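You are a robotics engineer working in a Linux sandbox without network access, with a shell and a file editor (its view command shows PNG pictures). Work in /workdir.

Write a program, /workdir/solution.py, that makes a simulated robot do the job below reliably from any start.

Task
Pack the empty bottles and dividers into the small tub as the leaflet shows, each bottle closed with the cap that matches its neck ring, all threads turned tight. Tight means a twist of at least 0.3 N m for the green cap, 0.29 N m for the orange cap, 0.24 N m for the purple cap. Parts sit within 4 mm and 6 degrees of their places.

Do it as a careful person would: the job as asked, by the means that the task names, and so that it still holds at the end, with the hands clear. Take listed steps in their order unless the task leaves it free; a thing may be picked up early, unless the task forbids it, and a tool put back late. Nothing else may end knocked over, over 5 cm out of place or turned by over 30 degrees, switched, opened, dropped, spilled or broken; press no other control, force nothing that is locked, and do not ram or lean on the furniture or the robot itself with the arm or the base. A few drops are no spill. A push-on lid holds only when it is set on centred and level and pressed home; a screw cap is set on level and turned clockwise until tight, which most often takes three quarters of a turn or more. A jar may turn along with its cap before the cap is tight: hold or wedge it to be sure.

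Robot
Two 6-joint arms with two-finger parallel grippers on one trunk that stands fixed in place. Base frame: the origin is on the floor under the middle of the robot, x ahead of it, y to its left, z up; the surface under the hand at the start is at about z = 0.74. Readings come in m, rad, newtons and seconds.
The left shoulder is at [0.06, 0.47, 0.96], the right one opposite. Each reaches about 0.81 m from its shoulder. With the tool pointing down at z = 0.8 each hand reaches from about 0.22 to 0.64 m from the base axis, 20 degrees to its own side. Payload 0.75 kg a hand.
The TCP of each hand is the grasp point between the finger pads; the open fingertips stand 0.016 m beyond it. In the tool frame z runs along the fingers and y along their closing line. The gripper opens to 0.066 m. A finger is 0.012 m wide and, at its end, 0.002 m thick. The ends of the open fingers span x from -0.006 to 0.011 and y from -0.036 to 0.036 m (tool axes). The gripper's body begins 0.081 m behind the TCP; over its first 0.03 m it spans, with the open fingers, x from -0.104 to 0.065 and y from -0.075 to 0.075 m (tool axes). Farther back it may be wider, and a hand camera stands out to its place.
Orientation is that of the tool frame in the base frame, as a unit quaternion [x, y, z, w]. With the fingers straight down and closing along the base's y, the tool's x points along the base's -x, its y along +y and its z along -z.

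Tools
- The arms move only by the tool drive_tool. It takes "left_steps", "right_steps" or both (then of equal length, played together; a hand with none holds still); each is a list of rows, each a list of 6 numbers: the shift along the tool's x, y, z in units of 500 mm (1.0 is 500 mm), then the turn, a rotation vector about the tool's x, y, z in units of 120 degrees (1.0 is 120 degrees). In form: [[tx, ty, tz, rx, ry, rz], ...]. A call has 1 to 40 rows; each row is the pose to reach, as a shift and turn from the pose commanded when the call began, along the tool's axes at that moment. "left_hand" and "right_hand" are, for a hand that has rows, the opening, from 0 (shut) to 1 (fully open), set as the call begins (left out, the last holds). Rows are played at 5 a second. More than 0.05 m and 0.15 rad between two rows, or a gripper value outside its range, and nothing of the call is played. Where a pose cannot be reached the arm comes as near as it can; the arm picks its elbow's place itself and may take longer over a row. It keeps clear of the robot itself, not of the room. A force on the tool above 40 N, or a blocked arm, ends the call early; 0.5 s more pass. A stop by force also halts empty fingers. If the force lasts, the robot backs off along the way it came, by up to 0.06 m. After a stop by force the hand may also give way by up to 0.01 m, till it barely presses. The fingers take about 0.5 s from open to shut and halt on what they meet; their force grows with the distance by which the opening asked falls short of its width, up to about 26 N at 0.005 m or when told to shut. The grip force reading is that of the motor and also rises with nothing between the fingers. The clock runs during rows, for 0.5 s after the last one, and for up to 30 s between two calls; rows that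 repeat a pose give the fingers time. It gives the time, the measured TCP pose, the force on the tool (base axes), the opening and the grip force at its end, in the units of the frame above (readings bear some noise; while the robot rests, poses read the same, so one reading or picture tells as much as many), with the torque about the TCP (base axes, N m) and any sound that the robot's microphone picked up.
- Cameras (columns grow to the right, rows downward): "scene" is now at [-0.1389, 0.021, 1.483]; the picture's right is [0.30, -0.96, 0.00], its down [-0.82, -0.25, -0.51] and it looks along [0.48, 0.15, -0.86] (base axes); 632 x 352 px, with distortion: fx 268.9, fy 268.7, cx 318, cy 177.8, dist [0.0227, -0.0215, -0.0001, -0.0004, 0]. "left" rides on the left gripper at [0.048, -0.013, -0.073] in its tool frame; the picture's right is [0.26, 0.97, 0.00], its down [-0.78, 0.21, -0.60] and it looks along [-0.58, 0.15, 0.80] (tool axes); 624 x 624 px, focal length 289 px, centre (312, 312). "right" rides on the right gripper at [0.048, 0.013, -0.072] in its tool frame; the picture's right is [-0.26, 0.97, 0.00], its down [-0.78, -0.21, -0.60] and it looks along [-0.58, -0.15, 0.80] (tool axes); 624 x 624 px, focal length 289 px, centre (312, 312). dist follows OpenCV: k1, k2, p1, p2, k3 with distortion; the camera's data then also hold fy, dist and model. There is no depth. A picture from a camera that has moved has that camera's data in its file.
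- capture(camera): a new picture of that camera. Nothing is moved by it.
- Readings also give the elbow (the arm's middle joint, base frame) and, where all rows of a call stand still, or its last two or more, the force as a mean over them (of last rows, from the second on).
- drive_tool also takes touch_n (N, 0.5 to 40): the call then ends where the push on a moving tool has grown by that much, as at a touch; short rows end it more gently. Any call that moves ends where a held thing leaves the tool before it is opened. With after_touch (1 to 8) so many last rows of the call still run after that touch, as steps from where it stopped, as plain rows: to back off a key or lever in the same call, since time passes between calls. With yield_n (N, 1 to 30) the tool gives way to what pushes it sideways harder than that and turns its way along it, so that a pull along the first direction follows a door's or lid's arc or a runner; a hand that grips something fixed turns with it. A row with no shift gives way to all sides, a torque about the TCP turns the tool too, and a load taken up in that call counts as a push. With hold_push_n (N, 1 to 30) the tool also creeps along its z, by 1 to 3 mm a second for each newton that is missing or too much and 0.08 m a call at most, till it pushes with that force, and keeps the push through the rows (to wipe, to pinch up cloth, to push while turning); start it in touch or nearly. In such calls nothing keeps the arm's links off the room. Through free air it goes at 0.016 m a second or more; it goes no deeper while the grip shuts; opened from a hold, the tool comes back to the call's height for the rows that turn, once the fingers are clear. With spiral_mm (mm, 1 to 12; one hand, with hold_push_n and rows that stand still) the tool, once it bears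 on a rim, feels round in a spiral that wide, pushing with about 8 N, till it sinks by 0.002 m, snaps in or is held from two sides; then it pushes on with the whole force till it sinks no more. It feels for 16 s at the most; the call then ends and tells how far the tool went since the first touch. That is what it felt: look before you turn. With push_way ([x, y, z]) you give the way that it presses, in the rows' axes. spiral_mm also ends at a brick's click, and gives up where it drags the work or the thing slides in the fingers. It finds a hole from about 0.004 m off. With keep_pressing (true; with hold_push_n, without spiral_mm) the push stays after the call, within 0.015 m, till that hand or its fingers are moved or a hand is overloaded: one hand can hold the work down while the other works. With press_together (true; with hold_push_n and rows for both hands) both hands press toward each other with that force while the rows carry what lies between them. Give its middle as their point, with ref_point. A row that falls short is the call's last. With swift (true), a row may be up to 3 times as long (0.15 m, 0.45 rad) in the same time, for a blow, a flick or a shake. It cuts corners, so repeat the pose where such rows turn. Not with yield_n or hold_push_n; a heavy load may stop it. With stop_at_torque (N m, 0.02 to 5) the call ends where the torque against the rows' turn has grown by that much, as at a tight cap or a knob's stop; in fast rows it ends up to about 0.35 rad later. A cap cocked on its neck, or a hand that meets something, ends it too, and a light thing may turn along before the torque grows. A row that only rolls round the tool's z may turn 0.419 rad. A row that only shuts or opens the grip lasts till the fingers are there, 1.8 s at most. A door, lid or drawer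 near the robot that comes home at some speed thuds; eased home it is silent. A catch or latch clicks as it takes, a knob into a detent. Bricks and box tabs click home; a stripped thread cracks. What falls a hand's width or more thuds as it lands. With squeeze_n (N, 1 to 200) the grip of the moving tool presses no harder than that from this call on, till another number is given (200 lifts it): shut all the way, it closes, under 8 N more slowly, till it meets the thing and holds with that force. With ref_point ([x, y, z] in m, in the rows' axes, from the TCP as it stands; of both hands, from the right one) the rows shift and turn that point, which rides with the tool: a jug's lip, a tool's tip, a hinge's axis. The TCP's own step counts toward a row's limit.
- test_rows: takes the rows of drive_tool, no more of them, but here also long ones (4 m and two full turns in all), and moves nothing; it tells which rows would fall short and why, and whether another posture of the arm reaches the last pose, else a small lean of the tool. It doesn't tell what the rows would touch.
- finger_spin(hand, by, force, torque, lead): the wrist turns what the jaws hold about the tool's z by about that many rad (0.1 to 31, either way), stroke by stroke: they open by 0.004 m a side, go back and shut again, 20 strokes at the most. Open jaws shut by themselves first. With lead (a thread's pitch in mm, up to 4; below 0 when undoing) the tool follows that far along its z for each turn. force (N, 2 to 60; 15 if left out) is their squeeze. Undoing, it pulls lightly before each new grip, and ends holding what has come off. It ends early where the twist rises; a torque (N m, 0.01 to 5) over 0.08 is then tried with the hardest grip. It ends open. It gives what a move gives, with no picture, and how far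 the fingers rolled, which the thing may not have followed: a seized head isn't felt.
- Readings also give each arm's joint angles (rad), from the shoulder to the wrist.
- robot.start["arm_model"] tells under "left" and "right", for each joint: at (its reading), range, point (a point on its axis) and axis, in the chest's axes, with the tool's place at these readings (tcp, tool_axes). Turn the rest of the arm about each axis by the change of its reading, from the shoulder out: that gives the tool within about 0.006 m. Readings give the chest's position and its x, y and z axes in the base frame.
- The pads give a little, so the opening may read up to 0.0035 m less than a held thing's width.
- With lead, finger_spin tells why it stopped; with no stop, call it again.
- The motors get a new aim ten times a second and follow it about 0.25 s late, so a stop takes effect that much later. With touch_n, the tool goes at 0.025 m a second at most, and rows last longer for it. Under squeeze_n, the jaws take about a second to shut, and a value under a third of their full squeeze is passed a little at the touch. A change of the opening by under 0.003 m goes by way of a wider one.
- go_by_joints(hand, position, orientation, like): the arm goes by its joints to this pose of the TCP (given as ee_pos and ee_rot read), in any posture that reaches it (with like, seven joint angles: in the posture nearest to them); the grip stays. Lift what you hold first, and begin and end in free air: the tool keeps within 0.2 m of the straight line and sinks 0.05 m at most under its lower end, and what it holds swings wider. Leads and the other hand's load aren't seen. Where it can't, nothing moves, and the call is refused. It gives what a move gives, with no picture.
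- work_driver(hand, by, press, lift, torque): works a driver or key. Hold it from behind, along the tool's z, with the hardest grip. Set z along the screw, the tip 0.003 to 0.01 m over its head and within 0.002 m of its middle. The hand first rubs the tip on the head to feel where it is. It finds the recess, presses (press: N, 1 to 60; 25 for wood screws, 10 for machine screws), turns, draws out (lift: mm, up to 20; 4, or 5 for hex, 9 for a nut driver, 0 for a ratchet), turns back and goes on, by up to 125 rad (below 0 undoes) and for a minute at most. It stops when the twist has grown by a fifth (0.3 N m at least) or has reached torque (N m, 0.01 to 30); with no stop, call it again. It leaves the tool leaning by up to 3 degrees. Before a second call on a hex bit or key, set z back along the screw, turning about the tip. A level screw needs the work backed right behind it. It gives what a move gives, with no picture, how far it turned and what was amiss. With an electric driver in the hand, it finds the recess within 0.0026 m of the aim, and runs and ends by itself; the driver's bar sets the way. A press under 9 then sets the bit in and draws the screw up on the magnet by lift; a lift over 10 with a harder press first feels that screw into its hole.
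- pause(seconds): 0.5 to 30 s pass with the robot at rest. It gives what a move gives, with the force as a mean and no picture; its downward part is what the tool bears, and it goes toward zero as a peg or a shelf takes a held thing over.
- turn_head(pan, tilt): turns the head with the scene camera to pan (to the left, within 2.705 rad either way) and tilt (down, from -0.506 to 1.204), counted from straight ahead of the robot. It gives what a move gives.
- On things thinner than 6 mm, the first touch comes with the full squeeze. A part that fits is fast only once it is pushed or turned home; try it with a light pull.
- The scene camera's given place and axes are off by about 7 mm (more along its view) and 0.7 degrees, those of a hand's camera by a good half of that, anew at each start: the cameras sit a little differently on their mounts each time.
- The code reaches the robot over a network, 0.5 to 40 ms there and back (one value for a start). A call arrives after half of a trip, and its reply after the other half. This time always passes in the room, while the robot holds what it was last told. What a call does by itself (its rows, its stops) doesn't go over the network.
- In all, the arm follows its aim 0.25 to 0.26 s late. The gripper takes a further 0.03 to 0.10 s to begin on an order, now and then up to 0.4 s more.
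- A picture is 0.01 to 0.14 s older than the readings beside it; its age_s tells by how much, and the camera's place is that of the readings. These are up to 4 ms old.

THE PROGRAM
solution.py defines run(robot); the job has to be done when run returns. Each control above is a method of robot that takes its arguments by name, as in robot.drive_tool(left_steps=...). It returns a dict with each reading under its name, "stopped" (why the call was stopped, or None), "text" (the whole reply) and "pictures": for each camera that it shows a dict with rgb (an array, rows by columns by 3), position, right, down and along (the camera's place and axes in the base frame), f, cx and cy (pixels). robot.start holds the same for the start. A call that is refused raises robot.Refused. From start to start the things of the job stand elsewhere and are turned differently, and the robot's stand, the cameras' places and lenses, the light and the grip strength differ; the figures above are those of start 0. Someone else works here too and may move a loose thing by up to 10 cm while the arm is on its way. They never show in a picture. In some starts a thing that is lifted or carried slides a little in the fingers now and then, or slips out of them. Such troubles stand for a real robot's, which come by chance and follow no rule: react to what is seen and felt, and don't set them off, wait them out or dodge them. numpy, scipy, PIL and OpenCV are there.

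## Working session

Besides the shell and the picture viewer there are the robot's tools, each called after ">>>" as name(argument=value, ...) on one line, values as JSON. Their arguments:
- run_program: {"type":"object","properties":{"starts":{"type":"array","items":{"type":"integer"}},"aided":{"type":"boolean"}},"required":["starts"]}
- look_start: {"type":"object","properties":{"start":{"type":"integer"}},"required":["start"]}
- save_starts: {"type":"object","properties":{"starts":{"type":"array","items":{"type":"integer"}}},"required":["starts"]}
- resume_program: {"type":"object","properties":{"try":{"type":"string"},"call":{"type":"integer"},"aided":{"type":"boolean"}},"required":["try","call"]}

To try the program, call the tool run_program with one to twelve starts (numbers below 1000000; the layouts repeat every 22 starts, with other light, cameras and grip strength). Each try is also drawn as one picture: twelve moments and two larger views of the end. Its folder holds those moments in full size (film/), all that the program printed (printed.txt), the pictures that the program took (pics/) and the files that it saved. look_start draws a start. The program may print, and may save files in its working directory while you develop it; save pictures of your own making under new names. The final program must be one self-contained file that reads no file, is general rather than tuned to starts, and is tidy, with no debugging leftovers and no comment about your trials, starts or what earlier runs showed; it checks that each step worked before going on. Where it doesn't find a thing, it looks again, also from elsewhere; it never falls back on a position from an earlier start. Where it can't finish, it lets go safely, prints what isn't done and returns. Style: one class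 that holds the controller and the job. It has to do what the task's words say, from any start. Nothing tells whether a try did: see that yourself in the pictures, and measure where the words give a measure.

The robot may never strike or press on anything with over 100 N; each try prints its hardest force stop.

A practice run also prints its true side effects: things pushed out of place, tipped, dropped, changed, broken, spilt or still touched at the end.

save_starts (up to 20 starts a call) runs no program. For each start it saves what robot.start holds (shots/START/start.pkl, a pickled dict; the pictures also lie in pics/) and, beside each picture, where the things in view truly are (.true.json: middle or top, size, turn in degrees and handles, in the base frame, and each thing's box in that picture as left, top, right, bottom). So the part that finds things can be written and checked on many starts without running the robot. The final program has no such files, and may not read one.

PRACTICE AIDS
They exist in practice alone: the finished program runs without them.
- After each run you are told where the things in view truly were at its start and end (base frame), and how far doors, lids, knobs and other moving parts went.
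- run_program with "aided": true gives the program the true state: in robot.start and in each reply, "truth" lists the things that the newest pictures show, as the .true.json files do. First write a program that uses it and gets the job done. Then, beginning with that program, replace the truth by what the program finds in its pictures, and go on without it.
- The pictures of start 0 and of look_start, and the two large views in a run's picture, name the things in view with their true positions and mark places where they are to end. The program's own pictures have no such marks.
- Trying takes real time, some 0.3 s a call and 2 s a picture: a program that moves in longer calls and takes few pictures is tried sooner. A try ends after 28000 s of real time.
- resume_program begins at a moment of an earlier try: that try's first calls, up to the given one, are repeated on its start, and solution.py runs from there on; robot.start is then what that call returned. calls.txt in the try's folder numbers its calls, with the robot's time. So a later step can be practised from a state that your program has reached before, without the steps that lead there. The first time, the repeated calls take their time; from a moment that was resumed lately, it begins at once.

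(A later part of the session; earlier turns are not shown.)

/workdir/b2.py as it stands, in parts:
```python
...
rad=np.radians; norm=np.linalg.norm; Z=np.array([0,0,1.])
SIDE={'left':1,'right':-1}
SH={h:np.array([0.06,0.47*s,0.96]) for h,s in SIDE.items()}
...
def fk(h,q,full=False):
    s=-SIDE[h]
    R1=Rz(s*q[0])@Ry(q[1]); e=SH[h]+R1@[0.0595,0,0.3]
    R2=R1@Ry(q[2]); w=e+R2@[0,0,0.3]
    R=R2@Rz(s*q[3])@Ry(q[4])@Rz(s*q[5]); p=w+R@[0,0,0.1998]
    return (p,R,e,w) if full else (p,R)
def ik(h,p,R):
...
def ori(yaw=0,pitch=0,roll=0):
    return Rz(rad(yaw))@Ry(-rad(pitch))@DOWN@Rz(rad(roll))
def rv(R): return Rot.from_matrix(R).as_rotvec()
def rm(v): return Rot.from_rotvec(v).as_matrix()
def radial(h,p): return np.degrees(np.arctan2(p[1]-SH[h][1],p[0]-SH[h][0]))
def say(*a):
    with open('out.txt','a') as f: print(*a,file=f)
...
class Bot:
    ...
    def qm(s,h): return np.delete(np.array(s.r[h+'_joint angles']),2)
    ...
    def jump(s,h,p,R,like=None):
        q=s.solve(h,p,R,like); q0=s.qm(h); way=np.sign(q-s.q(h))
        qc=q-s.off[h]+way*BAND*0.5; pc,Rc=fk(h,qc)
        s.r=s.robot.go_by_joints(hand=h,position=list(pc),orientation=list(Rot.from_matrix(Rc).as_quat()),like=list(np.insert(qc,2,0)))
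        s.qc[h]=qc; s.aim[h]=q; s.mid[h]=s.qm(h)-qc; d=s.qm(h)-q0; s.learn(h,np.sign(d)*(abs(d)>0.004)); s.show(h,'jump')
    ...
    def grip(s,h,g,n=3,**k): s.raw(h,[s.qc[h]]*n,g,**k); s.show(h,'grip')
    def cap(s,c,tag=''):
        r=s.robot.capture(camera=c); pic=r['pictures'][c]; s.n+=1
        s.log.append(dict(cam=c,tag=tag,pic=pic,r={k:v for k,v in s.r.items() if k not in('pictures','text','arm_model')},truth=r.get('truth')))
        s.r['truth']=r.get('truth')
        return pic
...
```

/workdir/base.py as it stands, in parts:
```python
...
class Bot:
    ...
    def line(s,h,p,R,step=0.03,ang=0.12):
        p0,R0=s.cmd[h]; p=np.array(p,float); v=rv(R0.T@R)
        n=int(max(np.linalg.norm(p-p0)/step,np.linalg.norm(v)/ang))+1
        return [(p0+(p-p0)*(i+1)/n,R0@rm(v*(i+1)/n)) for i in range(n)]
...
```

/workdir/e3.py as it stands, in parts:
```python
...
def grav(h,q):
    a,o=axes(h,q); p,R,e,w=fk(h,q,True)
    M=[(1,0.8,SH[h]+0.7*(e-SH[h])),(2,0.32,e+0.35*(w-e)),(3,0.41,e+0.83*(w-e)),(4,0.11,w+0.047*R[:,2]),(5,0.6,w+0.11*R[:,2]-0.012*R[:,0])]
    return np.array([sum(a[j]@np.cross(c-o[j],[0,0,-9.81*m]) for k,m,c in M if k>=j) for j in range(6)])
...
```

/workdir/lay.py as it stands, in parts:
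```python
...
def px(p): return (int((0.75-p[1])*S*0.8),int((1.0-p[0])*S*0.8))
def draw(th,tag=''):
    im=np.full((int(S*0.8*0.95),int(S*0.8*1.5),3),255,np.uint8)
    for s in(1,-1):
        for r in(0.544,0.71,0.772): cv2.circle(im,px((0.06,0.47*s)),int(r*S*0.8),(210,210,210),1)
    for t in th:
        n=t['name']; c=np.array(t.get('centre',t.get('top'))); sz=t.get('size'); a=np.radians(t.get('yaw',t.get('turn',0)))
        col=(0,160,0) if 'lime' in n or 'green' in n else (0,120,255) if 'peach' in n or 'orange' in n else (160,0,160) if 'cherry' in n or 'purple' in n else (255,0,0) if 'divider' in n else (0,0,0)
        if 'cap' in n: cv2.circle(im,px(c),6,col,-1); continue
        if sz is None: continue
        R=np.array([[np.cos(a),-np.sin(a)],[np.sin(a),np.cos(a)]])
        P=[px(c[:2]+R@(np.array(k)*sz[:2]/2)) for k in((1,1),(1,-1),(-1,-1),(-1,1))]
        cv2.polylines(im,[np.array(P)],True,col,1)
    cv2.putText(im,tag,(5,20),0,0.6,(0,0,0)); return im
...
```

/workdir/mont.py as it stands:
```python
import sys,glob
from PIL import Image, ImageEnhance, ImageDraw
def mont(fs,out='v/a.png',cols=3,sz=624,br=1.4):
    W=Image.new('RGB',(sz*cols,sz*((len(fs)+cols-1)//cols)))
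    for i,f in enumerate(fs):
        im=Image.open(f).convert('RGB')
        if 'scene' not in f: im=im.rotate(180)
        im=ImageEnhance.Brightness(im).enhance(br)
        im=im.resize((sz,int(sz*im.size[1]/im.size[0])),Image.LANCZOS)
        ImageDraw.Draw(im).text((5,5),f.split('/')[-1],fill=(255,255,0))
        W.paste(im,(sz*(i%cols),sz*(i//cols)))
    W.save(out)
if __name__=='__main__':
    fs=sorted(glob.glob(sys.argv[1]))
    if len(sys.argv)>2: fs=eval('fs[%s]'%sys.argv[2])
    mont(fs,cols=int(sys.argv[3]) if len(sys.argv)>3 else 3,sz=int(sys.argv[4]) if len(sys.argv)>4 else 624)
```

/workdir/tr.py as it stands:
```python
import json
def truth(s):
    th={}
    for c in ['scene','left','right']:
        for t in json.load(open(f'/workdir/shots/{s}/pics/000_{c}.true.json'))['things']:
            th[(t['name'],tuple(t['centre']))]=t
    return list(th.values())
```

```bash
cd /workdir; python3 - <<'E'
import re
s=open('lay.py').read()
s=s.replace("        R=np.array([[np.cos(a)","        if 'bottle' in n: sz=[0.056,0.188]; d=np.array([np.sin(a),-np.cos(a)]); cv2.circle(im,px(c[:2]+d*0.085),4,col,-1)\n        R=np.array([[np.cos(a)")
open('lay.py','w').write(s)
E
python3 lay.py; python3 - <<'E'
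import cv2
a=cv2.imread('/workdir/v/a.png');b=cv2.imread('/workdir/v/b.png')
import numpy as np
cv2.imwrite('/workdir/v/a.png',cv2.resize(np.hstack([a,b]),None,fx=0.53,fy=0.53,interpolation=cv2.INTER_AREA))
E
python3 - <<'E'
import sys; sys.path.insert(0,'/workdir')
from tr import truth
for s in range(22):
    T=truth(s); t=[x for x in T if 'tub' in x['name']][0]; l=[x for x in T if 'long' in x['name']][0]
    print(s,t['centre'][:2],t['yaw'],'| long',l['centre'][:2],l['yaw'],len(T),[x['name'] for x in T if not any(k in x['name'] for k in('tub','divider','bottle','cap'))])
E
```

```text
0 [0.526, 0.101] 82.0 | long [0.393, 0.102] -103.0 16 []
1 [0.621, 0.108] 138.0 | long [0.458, 0.032] -85.0 16 []
2 [0.587, 0.053] 104.0 | long [0.4, 0.092] -118.0 16 []
3 [0.587, -0.052] 30.0 | long [0.391, -0.031] -72.0 16 []
4 [0.56, -0.077] -92.0 | long [0.386, -0.147] -104.0 16 []
5 [0.587, 0.043] -93.0 | long [0.448, 0.025] -61.0 16 []
6 [0.645, -0.084] 96.0 | long [0.394, -0.09] -117.0 16 []
7 [0.548, -0.003] 179.0 | long [0.376, -0.011] -70.0 16 []
8 [0.56, -0.108] 13.0 | long [0.387, -0.052] -97.0 16 []
9 [0.574, 0.025] 9.0 | long [0.373, 0.09] -88.0 16 []
10 [0.553, 0.05] -4.0 | long [0.378, 0.041] -96.0 16 []
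11 [0.523, 0.006] -90.0 | long [0.395, 0.026] -66.0 16 []
12 [0.563, 0.12] -93.0 | long [0.384, 0.046] -82.0 16 []
13 [0.499, 0.002] -103.0 | long [0.345, -0.013] -82.0 16 []
14 [0.609, -0.039] -86.0 | long [0.443, -0.117] -79.0 16 []
15 [0.504, -0.045] -92.0 | long [0.349, -0.088] -88.0 16 []
16 [0.568, 0.117] 178.0 | long [0.369, 0.126] -89.0 16 []
17 [0.576, 0.094] -20.0 | long [0.415, 0.173] -90.0 16 []
18 [0.61, 0.092] -84.0 | long [0.457, 0.084] -81.0 16 []
19 [0.593, -0.091] -155.0 | long [0.382, -0.104] -64.0 16 []
20 [0.564, 0.056] 96.0 | long [0.418, 0.092] -96.0 16 []
21 [0.539, -0.043] -63.0 | long [0.364, -0.026] -120.0 16 []
```

View /workdir/v/a.png

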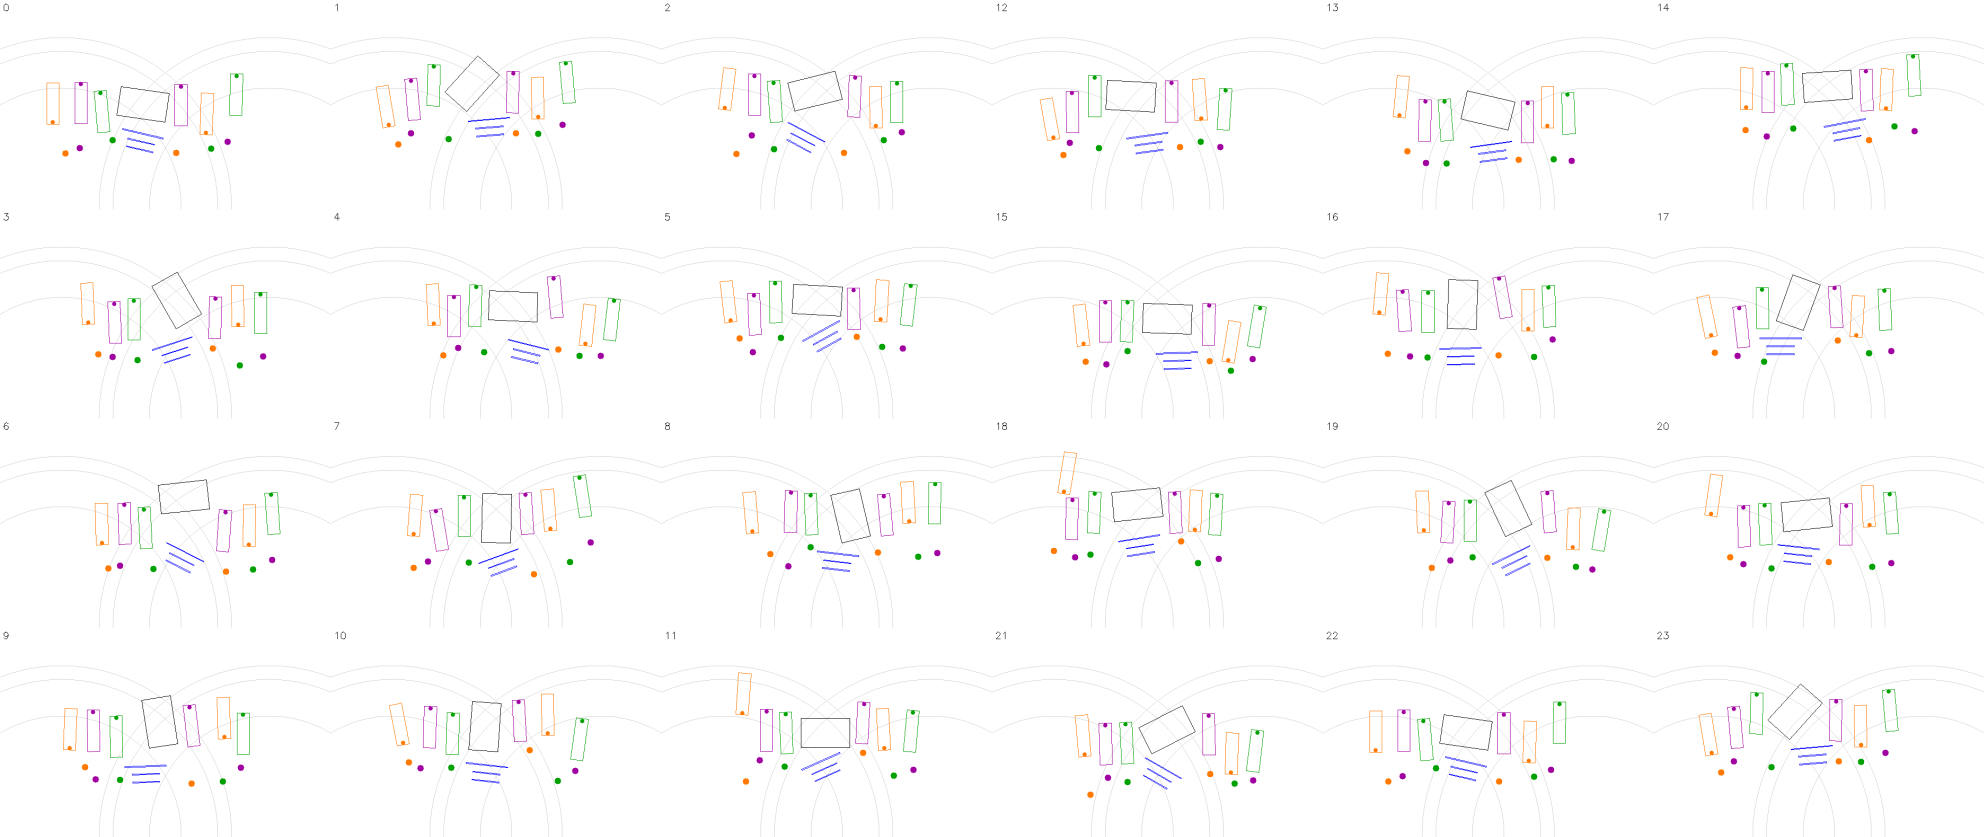

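```bash
cd /workdir; cat > crop.py <<'E'
import sys,cv2,numpy as np
def crop(f,x,y,w,h,z=4,rot=True,grid=True,br=1.3):
    im=cv2.imread(f) if isinstance(f,str) else f
    if rot: im=im[::-1,::-1]
    c=cv2.resize(im[y:y+h,x:x+w],None,fx=z,fy=z,interpolation=cv2.INTER_CUBIC); c=cv2.convertScaleAbs(c,alpha=br)
    if grid:
        for k in range((x+19)//20*20,x+w,20): cv2.line(c,((k-x)*z,0),((k-x)*z,6),(0,255,255)); cv2.putText(c,str(k),((k-x)*z+2,16),0,0.35,(0,255,255))
        for k in range((y+19)//20*20,y+h,20): cv2.line(c,(0,(k-y)*z),(6,(k-y)*z),(0,255,255)); cv2.putText(c,str(k),(8,(k-y)*z+4),0,0.35,(0,255,255))
    return c
E
python3 - <<'E'
from crop import *
p='runs/006_start0/pics/%03d_left.png'
A=np.hstack([crop(p%10,170,220,200,170),crop(p%13,400,454,200,170)])
B=np.hstack([crop(p%15,210,190,200,170),crop(p%17,210,310,200,170)])
cv2.imwrite('v/a.png',np.vstack([A,B]))
E
```

```text
(no output)
```

View /workdir/v/a.png

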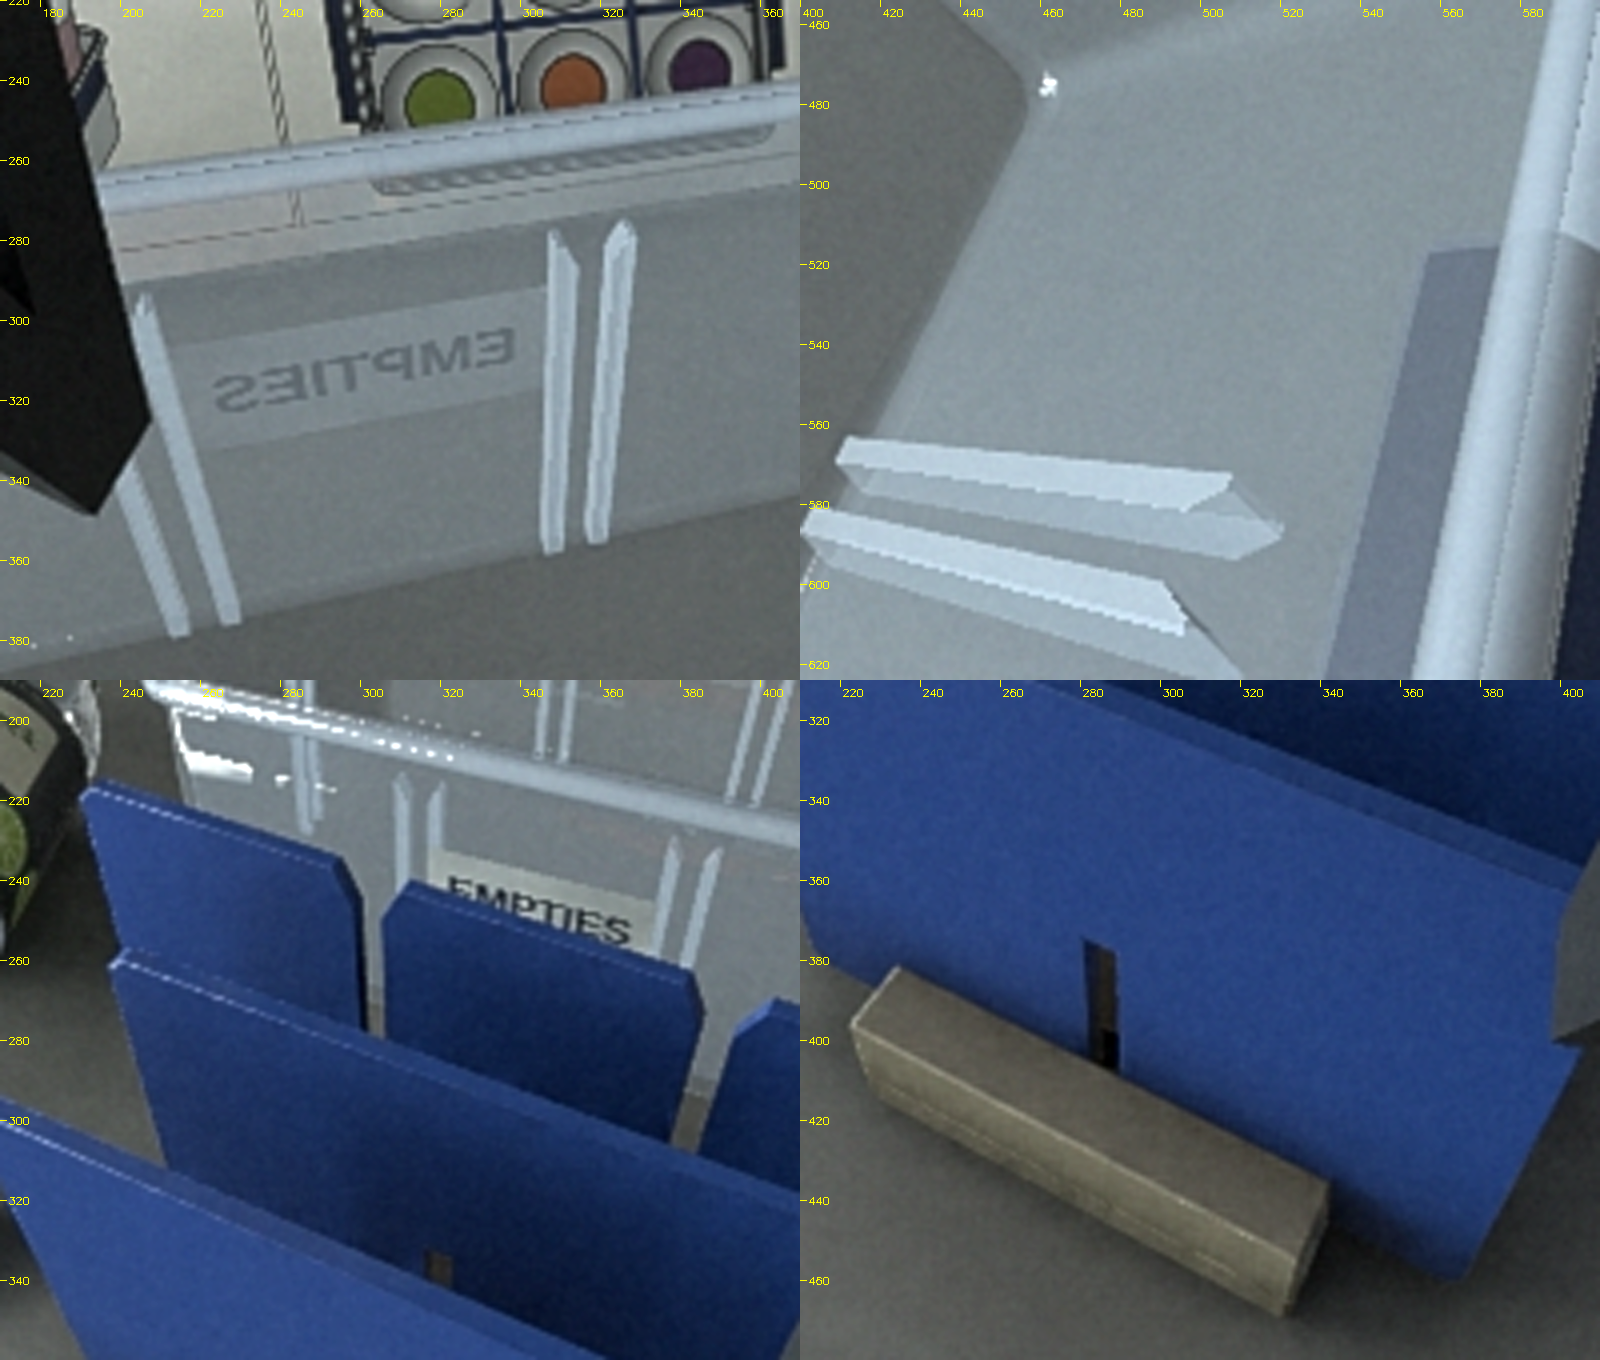

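```bash
cd /workdir; for r in 007_start0 007_start9 010_start0 013_start0; do echo $r; stat -c '%y %n' runs/$r runs/$r/solution.py runs/$r/calls.txt runs/$r/film.png; ls -l --time-style=full-iso runs/$r/pics | sed -n '2p;$p'; tail -n 2 runs/$r/calls.txt | cut -c1-200; done; sed -n 1,75p runs/010_start0/out.txt | cut -c1-220 | grep -v settle | head -40; python3 - <<'E'
import pickle
L=pickle.load(open('/workdir/runs/010_start0/log.pkl','rb')); p=L[4]['pic']; print({k:v for k,v in p.items() if k!='rgb'}); print(L[4]['r'].keys()); print(L[4]['r']['left_ee_rot'])
E
```

```text
007_start0
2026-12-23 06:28:25.798116943 +0000 runs/007_start0
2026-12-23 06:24:37.837160643 +0000 runs/007_start0/solution.py
1970-01-01 00:00:00.000000000 +0000 runs/007_start0/calls.txt
1970-01-01 00:00:00.000000000 +0000 runs/007_start0/film.png
-rw-r--r-- 1 agent agent    197 1970-01-01 00:00:00.000000000 +0000 000_left.json
-rw-r--r-- 1 agent agent 509388 1970-01-01 00:00:00.000000000 +0000 146_right.png
121 233.0 s drive_tool
122 235.7 s drive_tool
007_start9
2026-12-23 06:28:20.070117201 +0000 runs/007_start9
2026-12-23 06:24:37.976169995 +0000 runs/007_start9/solution.py
1970-01-01 00:00:00.000000000 +0000 runs/007_start9/calls.txt
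1970-01-01 00:00:00.000000000 +0000 runs/007_start9/film.png
-rw-r--r-- 1 agent agent    196 1970-01-01 00:00:00.000000000 +0000 000_left.json
-rw-r--r-- 1 agent agent 457081 1970-01-01 00:00:00.000000000 +0000 146_right.png
121 236.0 s drive_tool
122 238.7 s drive_tool
010_start0
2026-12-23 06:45:30.706070916 +0000 runs/010_start0
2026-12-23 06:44:03.859078624 +0000 runs/010_start0/solution.py
1970-01-01 00:00:00.000000000 +0000 runs/010_start0/calls.txt
1970-01-01 00:00:00.000000000 +0000 runs/010_start0/film.png
-rw-r--r-- 1 agent agent    197 1970-01-01 00:00:00.000000000 +0000 000_left.json
-rw-r--r-- 1 agent agent 345273 1970-01-01 00:00:00.000000000 +0000 073_scene.png
61 65.0 s go_by_joints
62 65.0 s capture
013_start0
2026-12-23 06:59:47.750032427 +0000 runs/013_start0
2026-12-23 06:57:53.068456084 +0000 runs/013_start0/solution.py
1970-01-01 00:00:00.000000000 +0000 runs/013_start0/calls.txt
1970-01-01 00:00:00.000000000 +0000 runs/013_start0/film.png
-rw-r--r-- 1 agent agent    197 1970-01-01 00:00:00.000000000 +0000 000_left.json
-rw-r--r-- 1 agent agent 347922 1970-01-01 00:00:00.000000000 +0000 000_scene.png
145 138.6 s drive_tool
146 139.5 s drive_tool
#1 t=2.2 r jump p=[ 0.3594 -0.0992  0.9864] dp=[ -0.6   0.8 -13.6] dr=[-1.3  1.4 -0. ] F=[9.2, 11.0, 0.1] T=[-0.18, 0.24, 0.05] w=0.066 gf=0.0 
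#2 t=4.0 l jump p=[0.3799 0.1513 1.0221] dp=[-0.1  1.3 -7.9] dr=[ 1.   0.8 -0. ] F=[-11.2, 12.3, -7.2] T=[-0.28, -0.22, -0.03] w=0.066 gf=0.0 
#4 t=6.0 l jump p=[0.3796 0.1493 1.0219] dp=[-0.4 -0.7 -8.1] dr=[ 0.7  0.9 -0. ] F=[1.0, -0.8, -0.5] T=[0.29, 0.28, 0.02] w=0.066 gf=0.1 
#6 t=8.0 l jump p=[0.3811 0.1502 1.0222] dp=[ 1.1  0.2 -7.8] dr=[0.8 0.6 0.1] F=[-0.1, -1.3, -1.8] T=[-0.14, -0.13, 0.03] w=0.066 gf=0.0 
#8 t=9.4 r jump p=[ 0.3991 -0.0231  0.9776] dp=[ -0.9  -3.1 -12.4] dr=[-1.3  0.9  0.3] F=[-8.7, -12.9, -3.7] T=[0.26, -0.14, 0.05] w=0.066 gf=0.1 
#10 t=11.7 l jump p=[0.4432 0.5082 0.8767] dp=[ -2.8  -1.8 -10.3] dr=[-0.4  1.9 -0.3] F=[13.5, 2.3, -4.4] T=[-0.12, 0.29, -0.14] w=0.066 gf=0.0 
#16 t=18.6 l  p=[0.4468 0.5061 0.8153] dp=[ 0.8 -3.9 -1.7] dr=[ 0.1  0.5 -0.3] F=[1.2, 0.0, 3.5] T=[0.27, 0.28, 0.11] w=0.046 gf=0.1 
#22 t=24.8 l  p=[0.4495 0.5103 0.7695] dp=[3.5 0.3 2.5] dr=[-0.4 -0.3  1. ] F=[-8.2, 0.0, 8.3] T=[0.09, 0.41, -0.01] w=0.046 gf=0.0 
#29 t=31.2 l grip p=[0.4486 0.5084 0.7685] dp=[ 2.6 -1.6  1.5] dr=[ 0.2 -0.4 -0.6] F=[-1.7, 0.2, -1.0] T=[-0.01, 0.07, 0.08] w=0.0209 gf=25.4 
{'name': 'small peach bottle', 'centre': [0.531, 0.51, 0.769], 'size': [0.056, 0.056, 0.188], 'yaw': -93.0, 'tilt': 89, 'foot_top_z': [0.733, 0.804]}
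#31 t=34.4 l  p=[0.442  0.512  0.9668] dp=[-4.   2.  -0.2] dr=[-0.3  0.4  0.2] F=[1.9, -0.3, -10.0] T=[0.04, -0.35, 0.07] w=0.0209 gf=26.3 
{'name': 'small peach bottle', 'centre': [0.527, 0.512, 0.968], 'size': [0.056, 0.056, 0.188], 'yaw': -96.0, 'tilt': 88, 'foot_top_z': [0.93, 1.005]}
[array([ 0.6928,  0.3114,  1.9528, -1.811 ,  0.2513, -1.148 ]), array([ 0.6928,  0.3114,  1.9528,  1.3306, -0.2513,  1.9936])]
#37 t=41.6 l jump p=[0.4551 0.2623 1.0424] dp=[ 2.1 -2.7 -8.6] dr=[ 1.   0.8 -0.2] F=[11.1, -8.1, 2.8] T=[0.3, 0.22, 0.12] w=0.0212 gf=26.1 
{'name': 'small peach bottle', 'centre': [0.454, 0.262, 0.971], 'size': [0.056, 0.056, 0.188], 'yaw': -6.0, 'tilt': 2, 'foot_top_z': [0.875, 1.066]}
#45 t=48.9 l  p=[0.5031 0.1677 1.0285] dp=[ 0.1  2.7 -2.5] dr=[0.  0.8 0.4] F=[-9.5, 9.3, -1.4] T=[-0.27, -0.11, -0.18] w=0.0211 gf=26.3 
{'name': 'small peach bottle', 'centre': [0.505, 0.165, 0.951], 'size': [0.056, 0.056, 0.188], 'yaw': -7.0, 'tilt': 2, 'foot_top_z': [0.856, 1.046]}
#50 t=52.8 l  p=[0.5011 0.1615 0.9312] dp=[-1.9 -3.5  0.2] dr=[-0.5  0.2 -0.6] F=[0.7, -1.4, 3.4] T=[0.07, -0.07, 0.24] w=0.0213 gf=25.7 
{'name': 'small peach bottle', 'centre': [0.505, 0.164, 0.85], 'size': [0.056, 0.056, 0.188], 'yaw': -7.0, 'tilt': 2, 'foot_top_z': [0.755, 0.945]}
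#57 t=58.4 l  p=[0.5019 0.1625 0.9192] dp=[-1.1 -2.5  0.2] dr=[-0.2 -0.3 -0.2] F=[2.2, 0.2, 6.9] T=[-0.16, 0.41, -0.21] w=0.0216 gf=25.8 
#58 t=60.6 l grip p=[0.5018 0.1624 0.9192] dp=[-1.2 -2.6  0.2] dr=[-0.2 -0.3 -0.2] F=[2.2, -0.6, 1.2] T=[-0.14, 0.29, -0.23] w=0.0465 gf=0.0 
{'name': 'small peach bottle', 'centre': [0.507, 0.159, 0.838], 'size': [0.056, 0.056, 0.188], 'yaw': -7.0, 'tilt': 0, 'foot_top_z': [0.744, 0.932]}
#59 t=62.5 l  p=[0.4408 0.1901 0.9659] dp=[-1.7 -0.1 -0.9] dr=[ 0.  -0.4 -0. ] F=[10.9, -7.2, -4.8] T=[-0.15, 0.16, -0.37] w=0.0465 gf=0.1 
{'name': 'small peach bottle', 'centre': [0.507, 0.159, 0.838], 'size': [0.056, 0.056, 0.188], 'yaw': -7.0, 'tilt': 0, 'foot_top_z': [0.744, 0.932]}
#61 t=65.0 l jump p=[0.3024 0.4541 0.9452] dp=[-0.6  0.1 -4.8] dr=[ 0.1  1.  -0.1] F=[11.0, -1.4, -1.4] T=[0.05, -0.37, -0.07] w=0.0465 gf=0.1 
{'name': 'small peach bottle', 'centre': [0.507, 0.159, 0.838], 'size': [0.056, 0.056, 0.188], 'yaw': -7.0, 'tilt': 0, 'foot_top_z': [0.744, 0.932]}
{'position': array([0.3744, 0.497 , 0.7978]), 'right': array([-0.1945,  0.968 , -0.1581]), 'down': array([0.2644, 0.207 , 0.9419]), 'along': array([ 0.9447,  0.1413, -0.2962]), 'f': 289.2, 'cx': 312.0, 'cy': 312.0, 'age_s': 0.04}
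dict_keys(['stopped', 'clock', 'left_ee_pos', 'left_ee_rot', 'left_force', 'left_ft_torque', 'left_gripper_width', 'left_grip_force', 'left_joint angles', 'left_elbow', 'right_ee_pos', 'right_ee_rot', 'right_force', 'right_ft_torque', 'right_gripper_width', 'right_grip_force', 'right_joint angles', 'right_elbow', "left joints allow a turn about the tool's z of", 'chest position', 'chest axes', 'head pan, tilt', 'truth'])
[0.004, 0.949, -0.004, 0.317]
```

```bash
cd /workdir; cp b2.py solution.py; cat >> solution.py <<'E'
import os
def main(robot,b):
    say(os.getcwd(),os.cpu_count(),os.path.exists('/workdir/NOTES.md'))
    rng=np.random.default_rng(1); L=[]
    for h in SIDE: b.jump(h,[0.35,0.35*SIDE[h],1.02],ori(0,10))
    def drive(Q,hold=1):
        a={}
        for h in SIDE:
            p0,R0=fk(h,b.qc[h]); C=Q[h]+[Q[h][-1]]*hold
            a[h+'_steps']=[list(R0.T@(p-p0)/0.5)+list(rv(R0.T@R)/rad(120)) for p,R in [fk(h,q) for q in C]]
        q0={h:b.qm(h) for h in SIDE}; t=b.r['clock']
        b.r=robot.drive_tool(**a)
        for h in SIDE:
            L.append(dict(h=h,c0=b.qc[h],c=Q[h][-1],m0=q0[h],m=b.qm(h),n=len(Q[h]),hold=hold,dt=b.r['clock']-t,st=b.r['stopped'],text=b.r['text'],F=b.r[h+'_force'])); b.qc[h]=Q[h][-1]
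            if b.r['stopped']: b.qc[h]=b.qm(h)
    for k in range(45):
        T={}
        for h in SIDE:
            while True:
                p=np.array([rng.uniform(0.28,0.58),SIDE[h]*rng.uniform(0.22,0.55),rng.uniform(0.95,1.05)])
                if k%3: p=fk(h,b.qc[h])[0]+rng.normal(0,0.025,3); R=fk(h,b.qc[h])[1]@rm(rng.normal(0,0.06,3))
                else: R=ori(radial(h,p)+rng.uniform(-35,35),rng.uniform(0,80),rng.uniform(-40,40))
                S=ik(h,p,R)
                if not S or p[2]<0.93: continue
                q=min(S,key=lambda q:abs(q-b.qc[h]).sum())
                if norm(fk(h,q,True)[3]-SH[h])<0.58 and abs(q-b.qc[h]).max()<1.3: T[h]=q; break
        n=int(max(abs(T[h]-b.qc[h]).sum() for h in SIDE)/0.09)+2; n=min(n,38)
        drive({h:[b.qc[h]+(T[h]-b.qc[h])*(i+1)/n for i in range(n)] for h in SIDE},hold=k%2)
    pickle.dump(L,open('lag.pkl','wb'))
    b.jump('right',[0.33,-0.12,1.08],ori(90,55))
    for roll,g in((0,1),(90,1),(90,0.3),(0,0.3),(-90,0.3)):
        b.jump('left',[0.33,0.08,1.03],ori(-90,0,roll)); b.grip('left',g); b.cap('right'); b.cap('left')
E
```

```text
(no output)
```

>>> run_program(starts=[0,9,5], aided=true)

```text
start 0: the program ran to its end; ended at 226 s after 68 calls; force stops 0; side effects: none; picture: runs/014_start0/film.png
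truly, at the start (base frame, m): small tub middle [0.526, 0.101, 0.785], turned 82.0 degrees; long divider middle [0.393, 0.102, 0.796], turned -103.0 degrees; short divider middle [0.323, 0.117, 0.796], turned -103.0 degrees; short divider middle [0.358, 0.11, 0.796], turned -103.0 degrees; small lime bottle middle [0.494, 0.287, 0.767], turned 95.0 degrees; small lime bottle middle [0.571, -0.322, 0.767], turned 89.0 degrees; small peach bottle middle [0.483, -0.188, 0.767], turned -92.0 degrees; small peach bottle middle [0.53, 0.51, 0.767], turned -90.0 degrees; small cherry bottle middle [0.533, 0.383, 0.767], turned 90.0 degrees; small cherry bottle middle [0.522, -0.071, 0.767], turned 90.0 degrees; green cap middle [0.326, -0.209, 0.747], turned -88.0 degrees; green cap middle [0.363, 0.238, 0.747], turned -87.0 degrees; orange cap middle [0.303, 0.454, 0.747], turned -90.0 degrees; orange cap middle [0.306, -0.049, 0.747], turned -93.0 degrees; purple cap middle [0.358, -0.283, 0.747], turned -91.0 degrees; purple cap middle [0.329, 0.388, 0.747], turned -91.0 degrees
truly, at the end (base frame, m): small tub middle [0.526, 0.101, 0.785], turned 82.0 degrees; long divider middle [0.393, 0.102, 0.796], turned -103.0 degrees; short divider middle [0.323, 0.117, 0.796], turned -103.0 degrees; short divider middle [0.358, 0.11, 0.796], turned -103.0 degrees; small lime bottle middle [0.494, 0.287, 0.767], turned 95.0 degrees; small lime bottle middle [0.571, -0.322, 0.767], turned 89.0 degrees; small peach bottle middle [0.483, -0.188, 0.767], turned -92.0 degrees; small peach bottle middle [0.53, 0.51, 0.767], turned -90.0 degrees; small cherry bottle middle [0.533, 0.383, 0.767], turned 90.0 degrees; small cherry bottle middle [0.522, -0.071, 0.767], turned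 90.0 degrees; green cap middle [0.326, -0.209, 0.747], turned -88.0 degrees; green cap middle [0.363, 0.238, 0.747], turned -87.0 degrees; orange cap middle [0.303, 0.454, 0.747], turned -90.0 degrees; orange cap middle [0.306, -0.049, 0.747], turned -93.0 degrees; purple cap middle [0.358, -0.283, 0.747], turned -91.0 degrees; purple cap middle [0.329, 0.388, 0.747], turned -91.0 degrees

start 9: the program ran to its end; ended at 226 s after 68 calls; force stops 0; side effects: none; picture: runs/014_start9/film.png
truly, at the start (base frame, m): small tub middle [0.574, 0.025, 0.785], turned 9.0 degrees; long divider middle [0.373, 0.09, 0.796], turned -88.0 degrees; short divider middle [0.301, 0.087, 0.796], turned -88.0 degrees; short divider middle [0.337, 0.088, 0.796], turned -88.0 degrees; small lime bottle middle [0.507, 0.222, 0.767], turned 91.0 degrees; small lime bottle middle [0.521, -0.353, 0.767], turned 90.0 degrees; small peach bottle middle [0.592, -0.265, 0.767], turned -88.0 degrees; small peach bottle middle [0.541, 0.432, 0.767], turned -92.0 degrees; small cherry bottle middle [0.534, 0.326, 0.767], turned 91.0 degrees; small cherry bottle middle [0.557, -0.119, 0.767], turned 97.0 degrees; green cap middle [0.304, -0.26, 0.747], turned -92.0 degrees; green cap middle [0.311, 0.206, 0.747], turned -86.0 degrees; orange cap middle [0.368, 0.363, 0.747], turned -86.0 degrees; orange cap middle [0.295, -0.118, 0.747], turned -95.0 degrees; purple cap middle [0.366, -0.343, 0.747], turned -90.0 degrees; purple cap middle [0.314, 0.316, 0.747], turned -84.0 degrees
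truly, at the end (base frame, m): small tub middle [0.574, 0.025, 0.785], turned 9.0 degrees; long divider middle [0.373, 0.09, 0.796], turned -88.0 degrees; short divider middle [0.301, 0.087, 0.796], turned -88.0 degrees; short divider middle [0.337, 0.088, 0.796], turned -88.0 degrees; small lime bottle middle [0.507, 0.222, 0.767], turned 91.0 degrees; small lime bottle middle [0.521, -0.353, 0.767], turned 90.0 degrees; small peach bottle middle [0.592, -0.265, 0.767], turned -88.0 degrees; small peach bottle middle [0.541, 0.432, 0.767], turned -92.0 degrees; small cherry bottle middle [0.534, 0.326, 0.767], turned 91.0 degrees; small cherry bottle middle [0.557, -0.119, 0.767], turned 97.0 degrees; green cap middle [0.304, -0.26, 0.747], turned -92.0 degrees; green cap middle [0.311, 0.206, 0.747], turned -86.0 degrees; orange cap middle [0.368, 0.363, 0.747], turned -86.0 degrees; orange cap middle [0.295, -0.118, 0.747], turned -95.0 degrees; purple cap middle [0.366, -0.343, 0.747], turned -90.0 degrees; purple cap middle [0.314, 0.316, 0.747], turned -84.0 degrees

start 5: the program ran to its end; ended at 223 s after 68 calls; force stops 0; side effects: none; picture: runs/014_start5/film.png
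truly, at the start (base frame, m): small tub middle [0.587, 0.043, 0.785], turned -93.0 degrees; long divider middle [0.448, 0.025, 0.796], turned -61.0 degrees; short divider middle [0.385, -0.01, 0.796], turned -61.0 degrees; short divider middle [0.416, 0.007, 0.796], turned -61.0 degrees; small lime bottle middle [0.58, 0.232, 0.767], turned 91.0 degrees; small lime bottle middle [0.567, -0.371, 0.767], turned 84.0 degrees; small peach bottle middle [0.585, -0.249, 0.767], turned -93.0 degrees; small peach bottle middle [0.581, 0.446, 0.767], turned -83.0 degrees; small cherry bottle middle [0.525, 0.328, 0.767], turned 92.0 degrees; small cherry bottle middle [0.549, -0.122, 0.767], turned 91.0 degrees; green cap middle [0.377, -0.251, 0.747], turned -92.0 degrees; green cap middle [0.416, 0.207, 0.747], turned -92.0 degrees; orange cap middle [0.414, 0.396, 0.747], turned -91.0 degrees; orange cap middle [0.421, -0.136, 0.747], turned -86.0 degrees; purple cap middle [0.368, -0.344, 0.747], turned -89.0 degrees; purple cap middle [0.352, 0.335, 0.747], turned -90.0 degrees
truly, at the end (base frame, m): small tub middle [0.587, 0.043, 0.785], turned -93.0 degrees; long divider middle [0.448, 0.025, 0.796], turned -61.0 degrees; short divider middle [0.385, -0.01, 0.796], turned -61.0 degrees; short divider middle [0.416, 0.007, 0.796], turned -61.0 degrees; small lime bottle middle [0.58, 0.232, 0.767], turned 91.0 degrees; small lime bottle middle [0.567, -0.371, 0.767], turned 84.0 degrees; small peach bottle middle [0.585, -0.249, 0.767], turned -93.0 degrees; small peach bottle middle [0.581, 0.446, 0.767], turned -83.0 degrees; small cherry bottle middle [0.525, 0.328, 0.767], turned 92.0 degrees; small cherry bottle middle [0.549, -0.122, 0.767], turned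 91.0 degrees; green cap middle [0.377, -0.251, 0.747], turned -92.0 degrees; green cap middle [0.416, 0.207, 0.747], turned -92.0 degrees; orange cap middle [0.414, 0.396, 0.747], turned -91.0 degrees; orange cap middle [0.421, -0.136, 0.747], turned -86.0 degrees; purple cap middle [0.368, -0.344, 0.747], turned -89.0 degrees; purple cap middle [0.352, 0.335, 0.747], turned -90.0 degrees
```

```bash
cd /workdir; head -1 runs/014_start0/out.txt; cat > e6.py <<'E'
from b2 import *
from e3 import grav
np.set_printoptions(precision=1,suppress=True,linewidth=220)
for st in(0,9,5):
  L=pickle.load(open(f'runs/014_start{st}/lag.pkl','rb'))
  for h in SIDE:
    D=[d for d in L if d['h']==h and not d['st'] and abs(d['m']-d['c']).max()<0.08]
    print(st,h,len(D),'slow',sum(d['dt']>(d['n']+d['hold'])*0.2+0.9 for d in D))
    for j in range(6):
      for hold in (0,1):
        E=[d for d in D if abs(d['m'][j]-d['m0'][j])>0.01 and d['hold']==hold and abs(d['c'][4])>0.3]
        g=np.array([grav(h,d['m'])[j] for d in E]); s=np.array([np.sign(d['m'][j]-d['m0'][j]) for d in E]); e=np.array([d['m'][j]-d['c'][j] for d in E])*1e3
        A=np.c_[np.ones(len(E)),s,g,s*abs(g)] if j in(1,2,4) else np.c_[np.ones(len(E)),s]
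        x=np.linalg.lstsq(A,e,rcond=None)[0]; print('   j',j,'hold',hold,len(E),x,'rms',(e-A@x).std().round(1),'g',g.min().round(1),g.max().round(1),end=' |' if hold==0 else '\n')
E
python3 e6.py; python3 mont.py 'runs/014_start0/pics/*right.png' '1:' 3 624
```

```text
/workdir/runs/014_start0 2 True
0 left 44 slow 0
   j 0 hold 0 20 [-0.5 -2.3] rms 3.3 g 0.0 0.0 |   j 0 hold 1 18 [ 0.7 -2.9] rms 2.2 g 0.0 0.0
   j 1 hold 0 14 [ 1.  -9.7  3.5 -1.7] rms 1.8 g 3.2 5.7 |   j 1 hold 1 15 [-1.2 -6.6  3.9 -2.2] rms 2.8 g 2.4 5.8
   j 2 hold 0 19 [-5.3  2.6  3.6 -3. ] rms 1.9 g 2.7 3.6 |   j 2 hold 1 17 [ 1.3 -6.7  1.6 -0.2] rms 1.7 g 2.5 3.8
   j 3 hold 0 20 [-1.7 -4.6] rms 5.0 g -0.4 0.4 |   j 3 hold 1 19 [-1.5 -3.6] rms 7.8 g -0.4 0.5
   j 4 hold 0 18 [-0.3 -7.8  7.9 11. ] rms 2.6 g -0.4 0.6 |   j 4 hold 1 17 [ 0.1 -7.1 13.6  5.1] rms 1.8 g -0.4 0.6
   j 5 hold 0 19 [-0.8 -2.1] rms 6.9 g -0.0 0.0 |   j 5 hold 1 20 [-1.4 -3.6] rms 5.5 g -0.0 0.0
0 right 45 slow 0
   j 0 hold 0 23 [ 0.6 -3.9] rms 3.7 g 0.0 0.0 |   j 0 hold 1 19 [-0.2 -2.3] rms 2.9 g 0.0 0.0
   j 1 hold 0 21 [ 4.  -9.5  2.9 -1.4] rms 2.1 g 0.7 5.4 |   j 1 hold 1 17 [ 0.2 -8.   3.5 -1.8] rms 3.4 g 0.7 5.7
   j 2 hold 0 20 [ -2.6 -16.5   2.4   2.3] rms 2.2 g 2.3 3.8 |   j 2 hold 1 18 [  4.4 -19.    0.8   3. ] rms 3.3 g 3.1 3.8
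   j 3 hold 0 21 [-1.4 -3. ] rms 8.9 g -0.5 0.4 |   j 3 hold 1 18 [ 1.2 -3.8] rms 8.2 g -0.4 0.4
   j 4 hold 0 21 [ 0.2 -4.1 13.   0.4] rms 3.8 g -0.5 0.4 |   j 4 hold 1 18 [-0.3 -5.9  6.5 13.1] rms 3.7 g -0.5 0.4
   j 5 hold 0 22 [ 1.6 -0.4] rms 8.5 g -0.0 0.0 |   j 5 hold 1 19 [-0.2 -4.1] rms 8.7 g -0.0 0.0
9 left 45 slow 0
   j 0 hold 0 19 [ 0.5 -2.8] rms 2.5 g 0.0 0.0 |   j 0 hold 1 18 [ 1. -4.] rms 2.4 g 0.0 0.0
   j 1 hold 0 15 [ 3.5 -3.5  2.7 -2.7] rms 1.3 g 3.1 5.7 |   j 1 hold 1 17 [ 1.8 -8.6  3.2 -1.4] rms 2.2 g 2.4 5.8
   j 2 hold 0 20 [-9.   0.2  4.4 -2.2] rms 2.1 g 2.7 3.6 |   j 2 hold 1 17 [17.1 -8.  -3.1 -0. ] rms 1.0 g 2.5 3.8
   j 3 hold 0 19 [-3.2 -3.6] rms 6.5 g -0.4 0.3 |   j 3 hold 1 19 [-1.9 -3.3] rms 6.7 g -0.4 0.5
   j 4 hold 0 18 [ 0.6 -5.  10.8  2.2] rms 3.2 g -0.4 0.6 |   j 4 hold 1 18 [-0.5 -6.7  8.8  7.7] rms 3.5 g -0.4 0.6
   j 5 hold 0 19 [ 1.2 -5.4] rms 6.6 g -0.0 0.0 |   j 5 hold 1 20 [ 0.5 -4.3] rms 4.7 g -0.0 0.0
9 right 45 slow 0
   j 0 hold 0 22 [ 0.5 -3.4] rms 2.0 g 0.0 0.0 |   j 0 hold 1 18 [-0.7 -3.2] rms 2.3 g 0.0 0.0
   j 1 hold 0 22 [ 4.6 -5.6  2.5 -2.1] rms 2.4 g 0.7 5.4 |   j 1 hold 1 18 [ 2.6 -7.4  3.3 -1.8] rms 1.5 g 0.8 5.7
   j 2 hold 0 20 [-10.5   6.5   5.   -4.4] rms 2.2 g 2.2 3.8 |   j 2 hold 1 16 [-10.2  -7.7   4.4  -0.3] rms 2.4 g 3.1 3.8
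   j 3 hold 0 22 [ 0.3 -3.9] rms 8.3 g -0.5 0.4 |   j 3 hold 1 18 [ 0.2 -2.2] rms 10.8 g -0.4 0.4
   j 4 hold 0 20 [ 0.2 -7.6  6.   8.6] rms 2.9 g -0.5 0.4 |   j 4 hold 1 18 [  0.1  -0.4   2.1 -15.6] rms 2.5 g -0.5 0.4
   j 5 hold 0 22 [ 0.1 -1.2] rms 8.3 g -0.0 0.0 |   j 5 hold 1 20 [-2.3 -1.6] rms 9.6 g -0.0 0.0
5 left 45 slow 0
   j 0 hold 0 19 [ 1.  -2.7] rms 2.2 g 0.0 0.0 |   j 0 hold 1 18 [ 0.2 -3.1] rms 1.7 g 0.0 0.0
   j 1 hold 0 14 [ 4.4 -6.4  3.  -2.6] rms 1.3 g 2.9 5.7 |   j 1 hold 1 15 [ 1.8 -9.5  3.1 -1.5] rms 1.7 g 2.4 5.8
   j 2 hold 0 19 [ -5.6 -19.1   3.6   3. ] rms 2.1 g 2.7 3.6 |   j 2 hold 1 17 [-2.9 -3.4  3.7 -1.6] rms 1.7 g 2.5 3.8
   j 3 hold 0 20 [-6.1 -4.4] rms 6.1 g -0.4 0.4 |   j 3 hold 1 20 [-1.1 -2.2] rms 6.4 g -0.4 0.5
   j 4 hold 0 18 [ 0.  -3.8 11.6  1.2] rms 2.3 g -0.4 0.6 |   j 4 hold 1 18 [ 0.5 -8.4  3.8  9.1] rms 3.7 g -0.4 0.6
   j 5 hold 0 20 [ 4.  -3.5] rms 6.1 g -0.0 0.0 |   j 5 hold 1 20 [-1.5 -5.6] rms 4.1 g -0.0 0.0
5 right 45 slow 0
   j 0 hold 0 23 [ 0.5 -3.8] rms 2.1 g 0.0 0.0 |   j 0 hold 1 19 [-0.6 -2.2] rms 2.0 g 0.0 0.0
   j 1 hold 0 20 [  4.7 -12.3   2.8  -1. ] rms 1.2 g 0.7 5.4 |   j 1 hold 1 17 [  1.9 -11.1   3.5  -1.6] rms 1.4 g 0.7 5.7
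   j 2 hold 0 21 [-2.8  1.5  2.5 -2.9] rms 2.2 g 2.3 3.8 |   j 2 hold 1 17 [ 5.7 -5.4  0.1 -0.6] rms 1.7 g 3.1 3.8
   j 3 hold 0 22 [ 0.3 -3.4] rms 8.2 g -0.5 0.4 |   j 3 hold 1 19 [-0.3 -2.6] rms 9.2 g -0.4 0.4
   j 4 hold 0 21 [-1.9 -4.8  9.5 -0.9] rms 3.1 g -0.5 0.4 |   j 4 hold 1 19 [ 1.3 -3.3  4.5 -5.3] rms 3.2 g -0.5 0.4
   j 5 hold 0 22 [-1.7 -3.8] rms 7.4 g -0.0 0.0 |   j 5 hold 1 19 [-0.8 -2. ] rms 7.6 g -0.0 0.0
```

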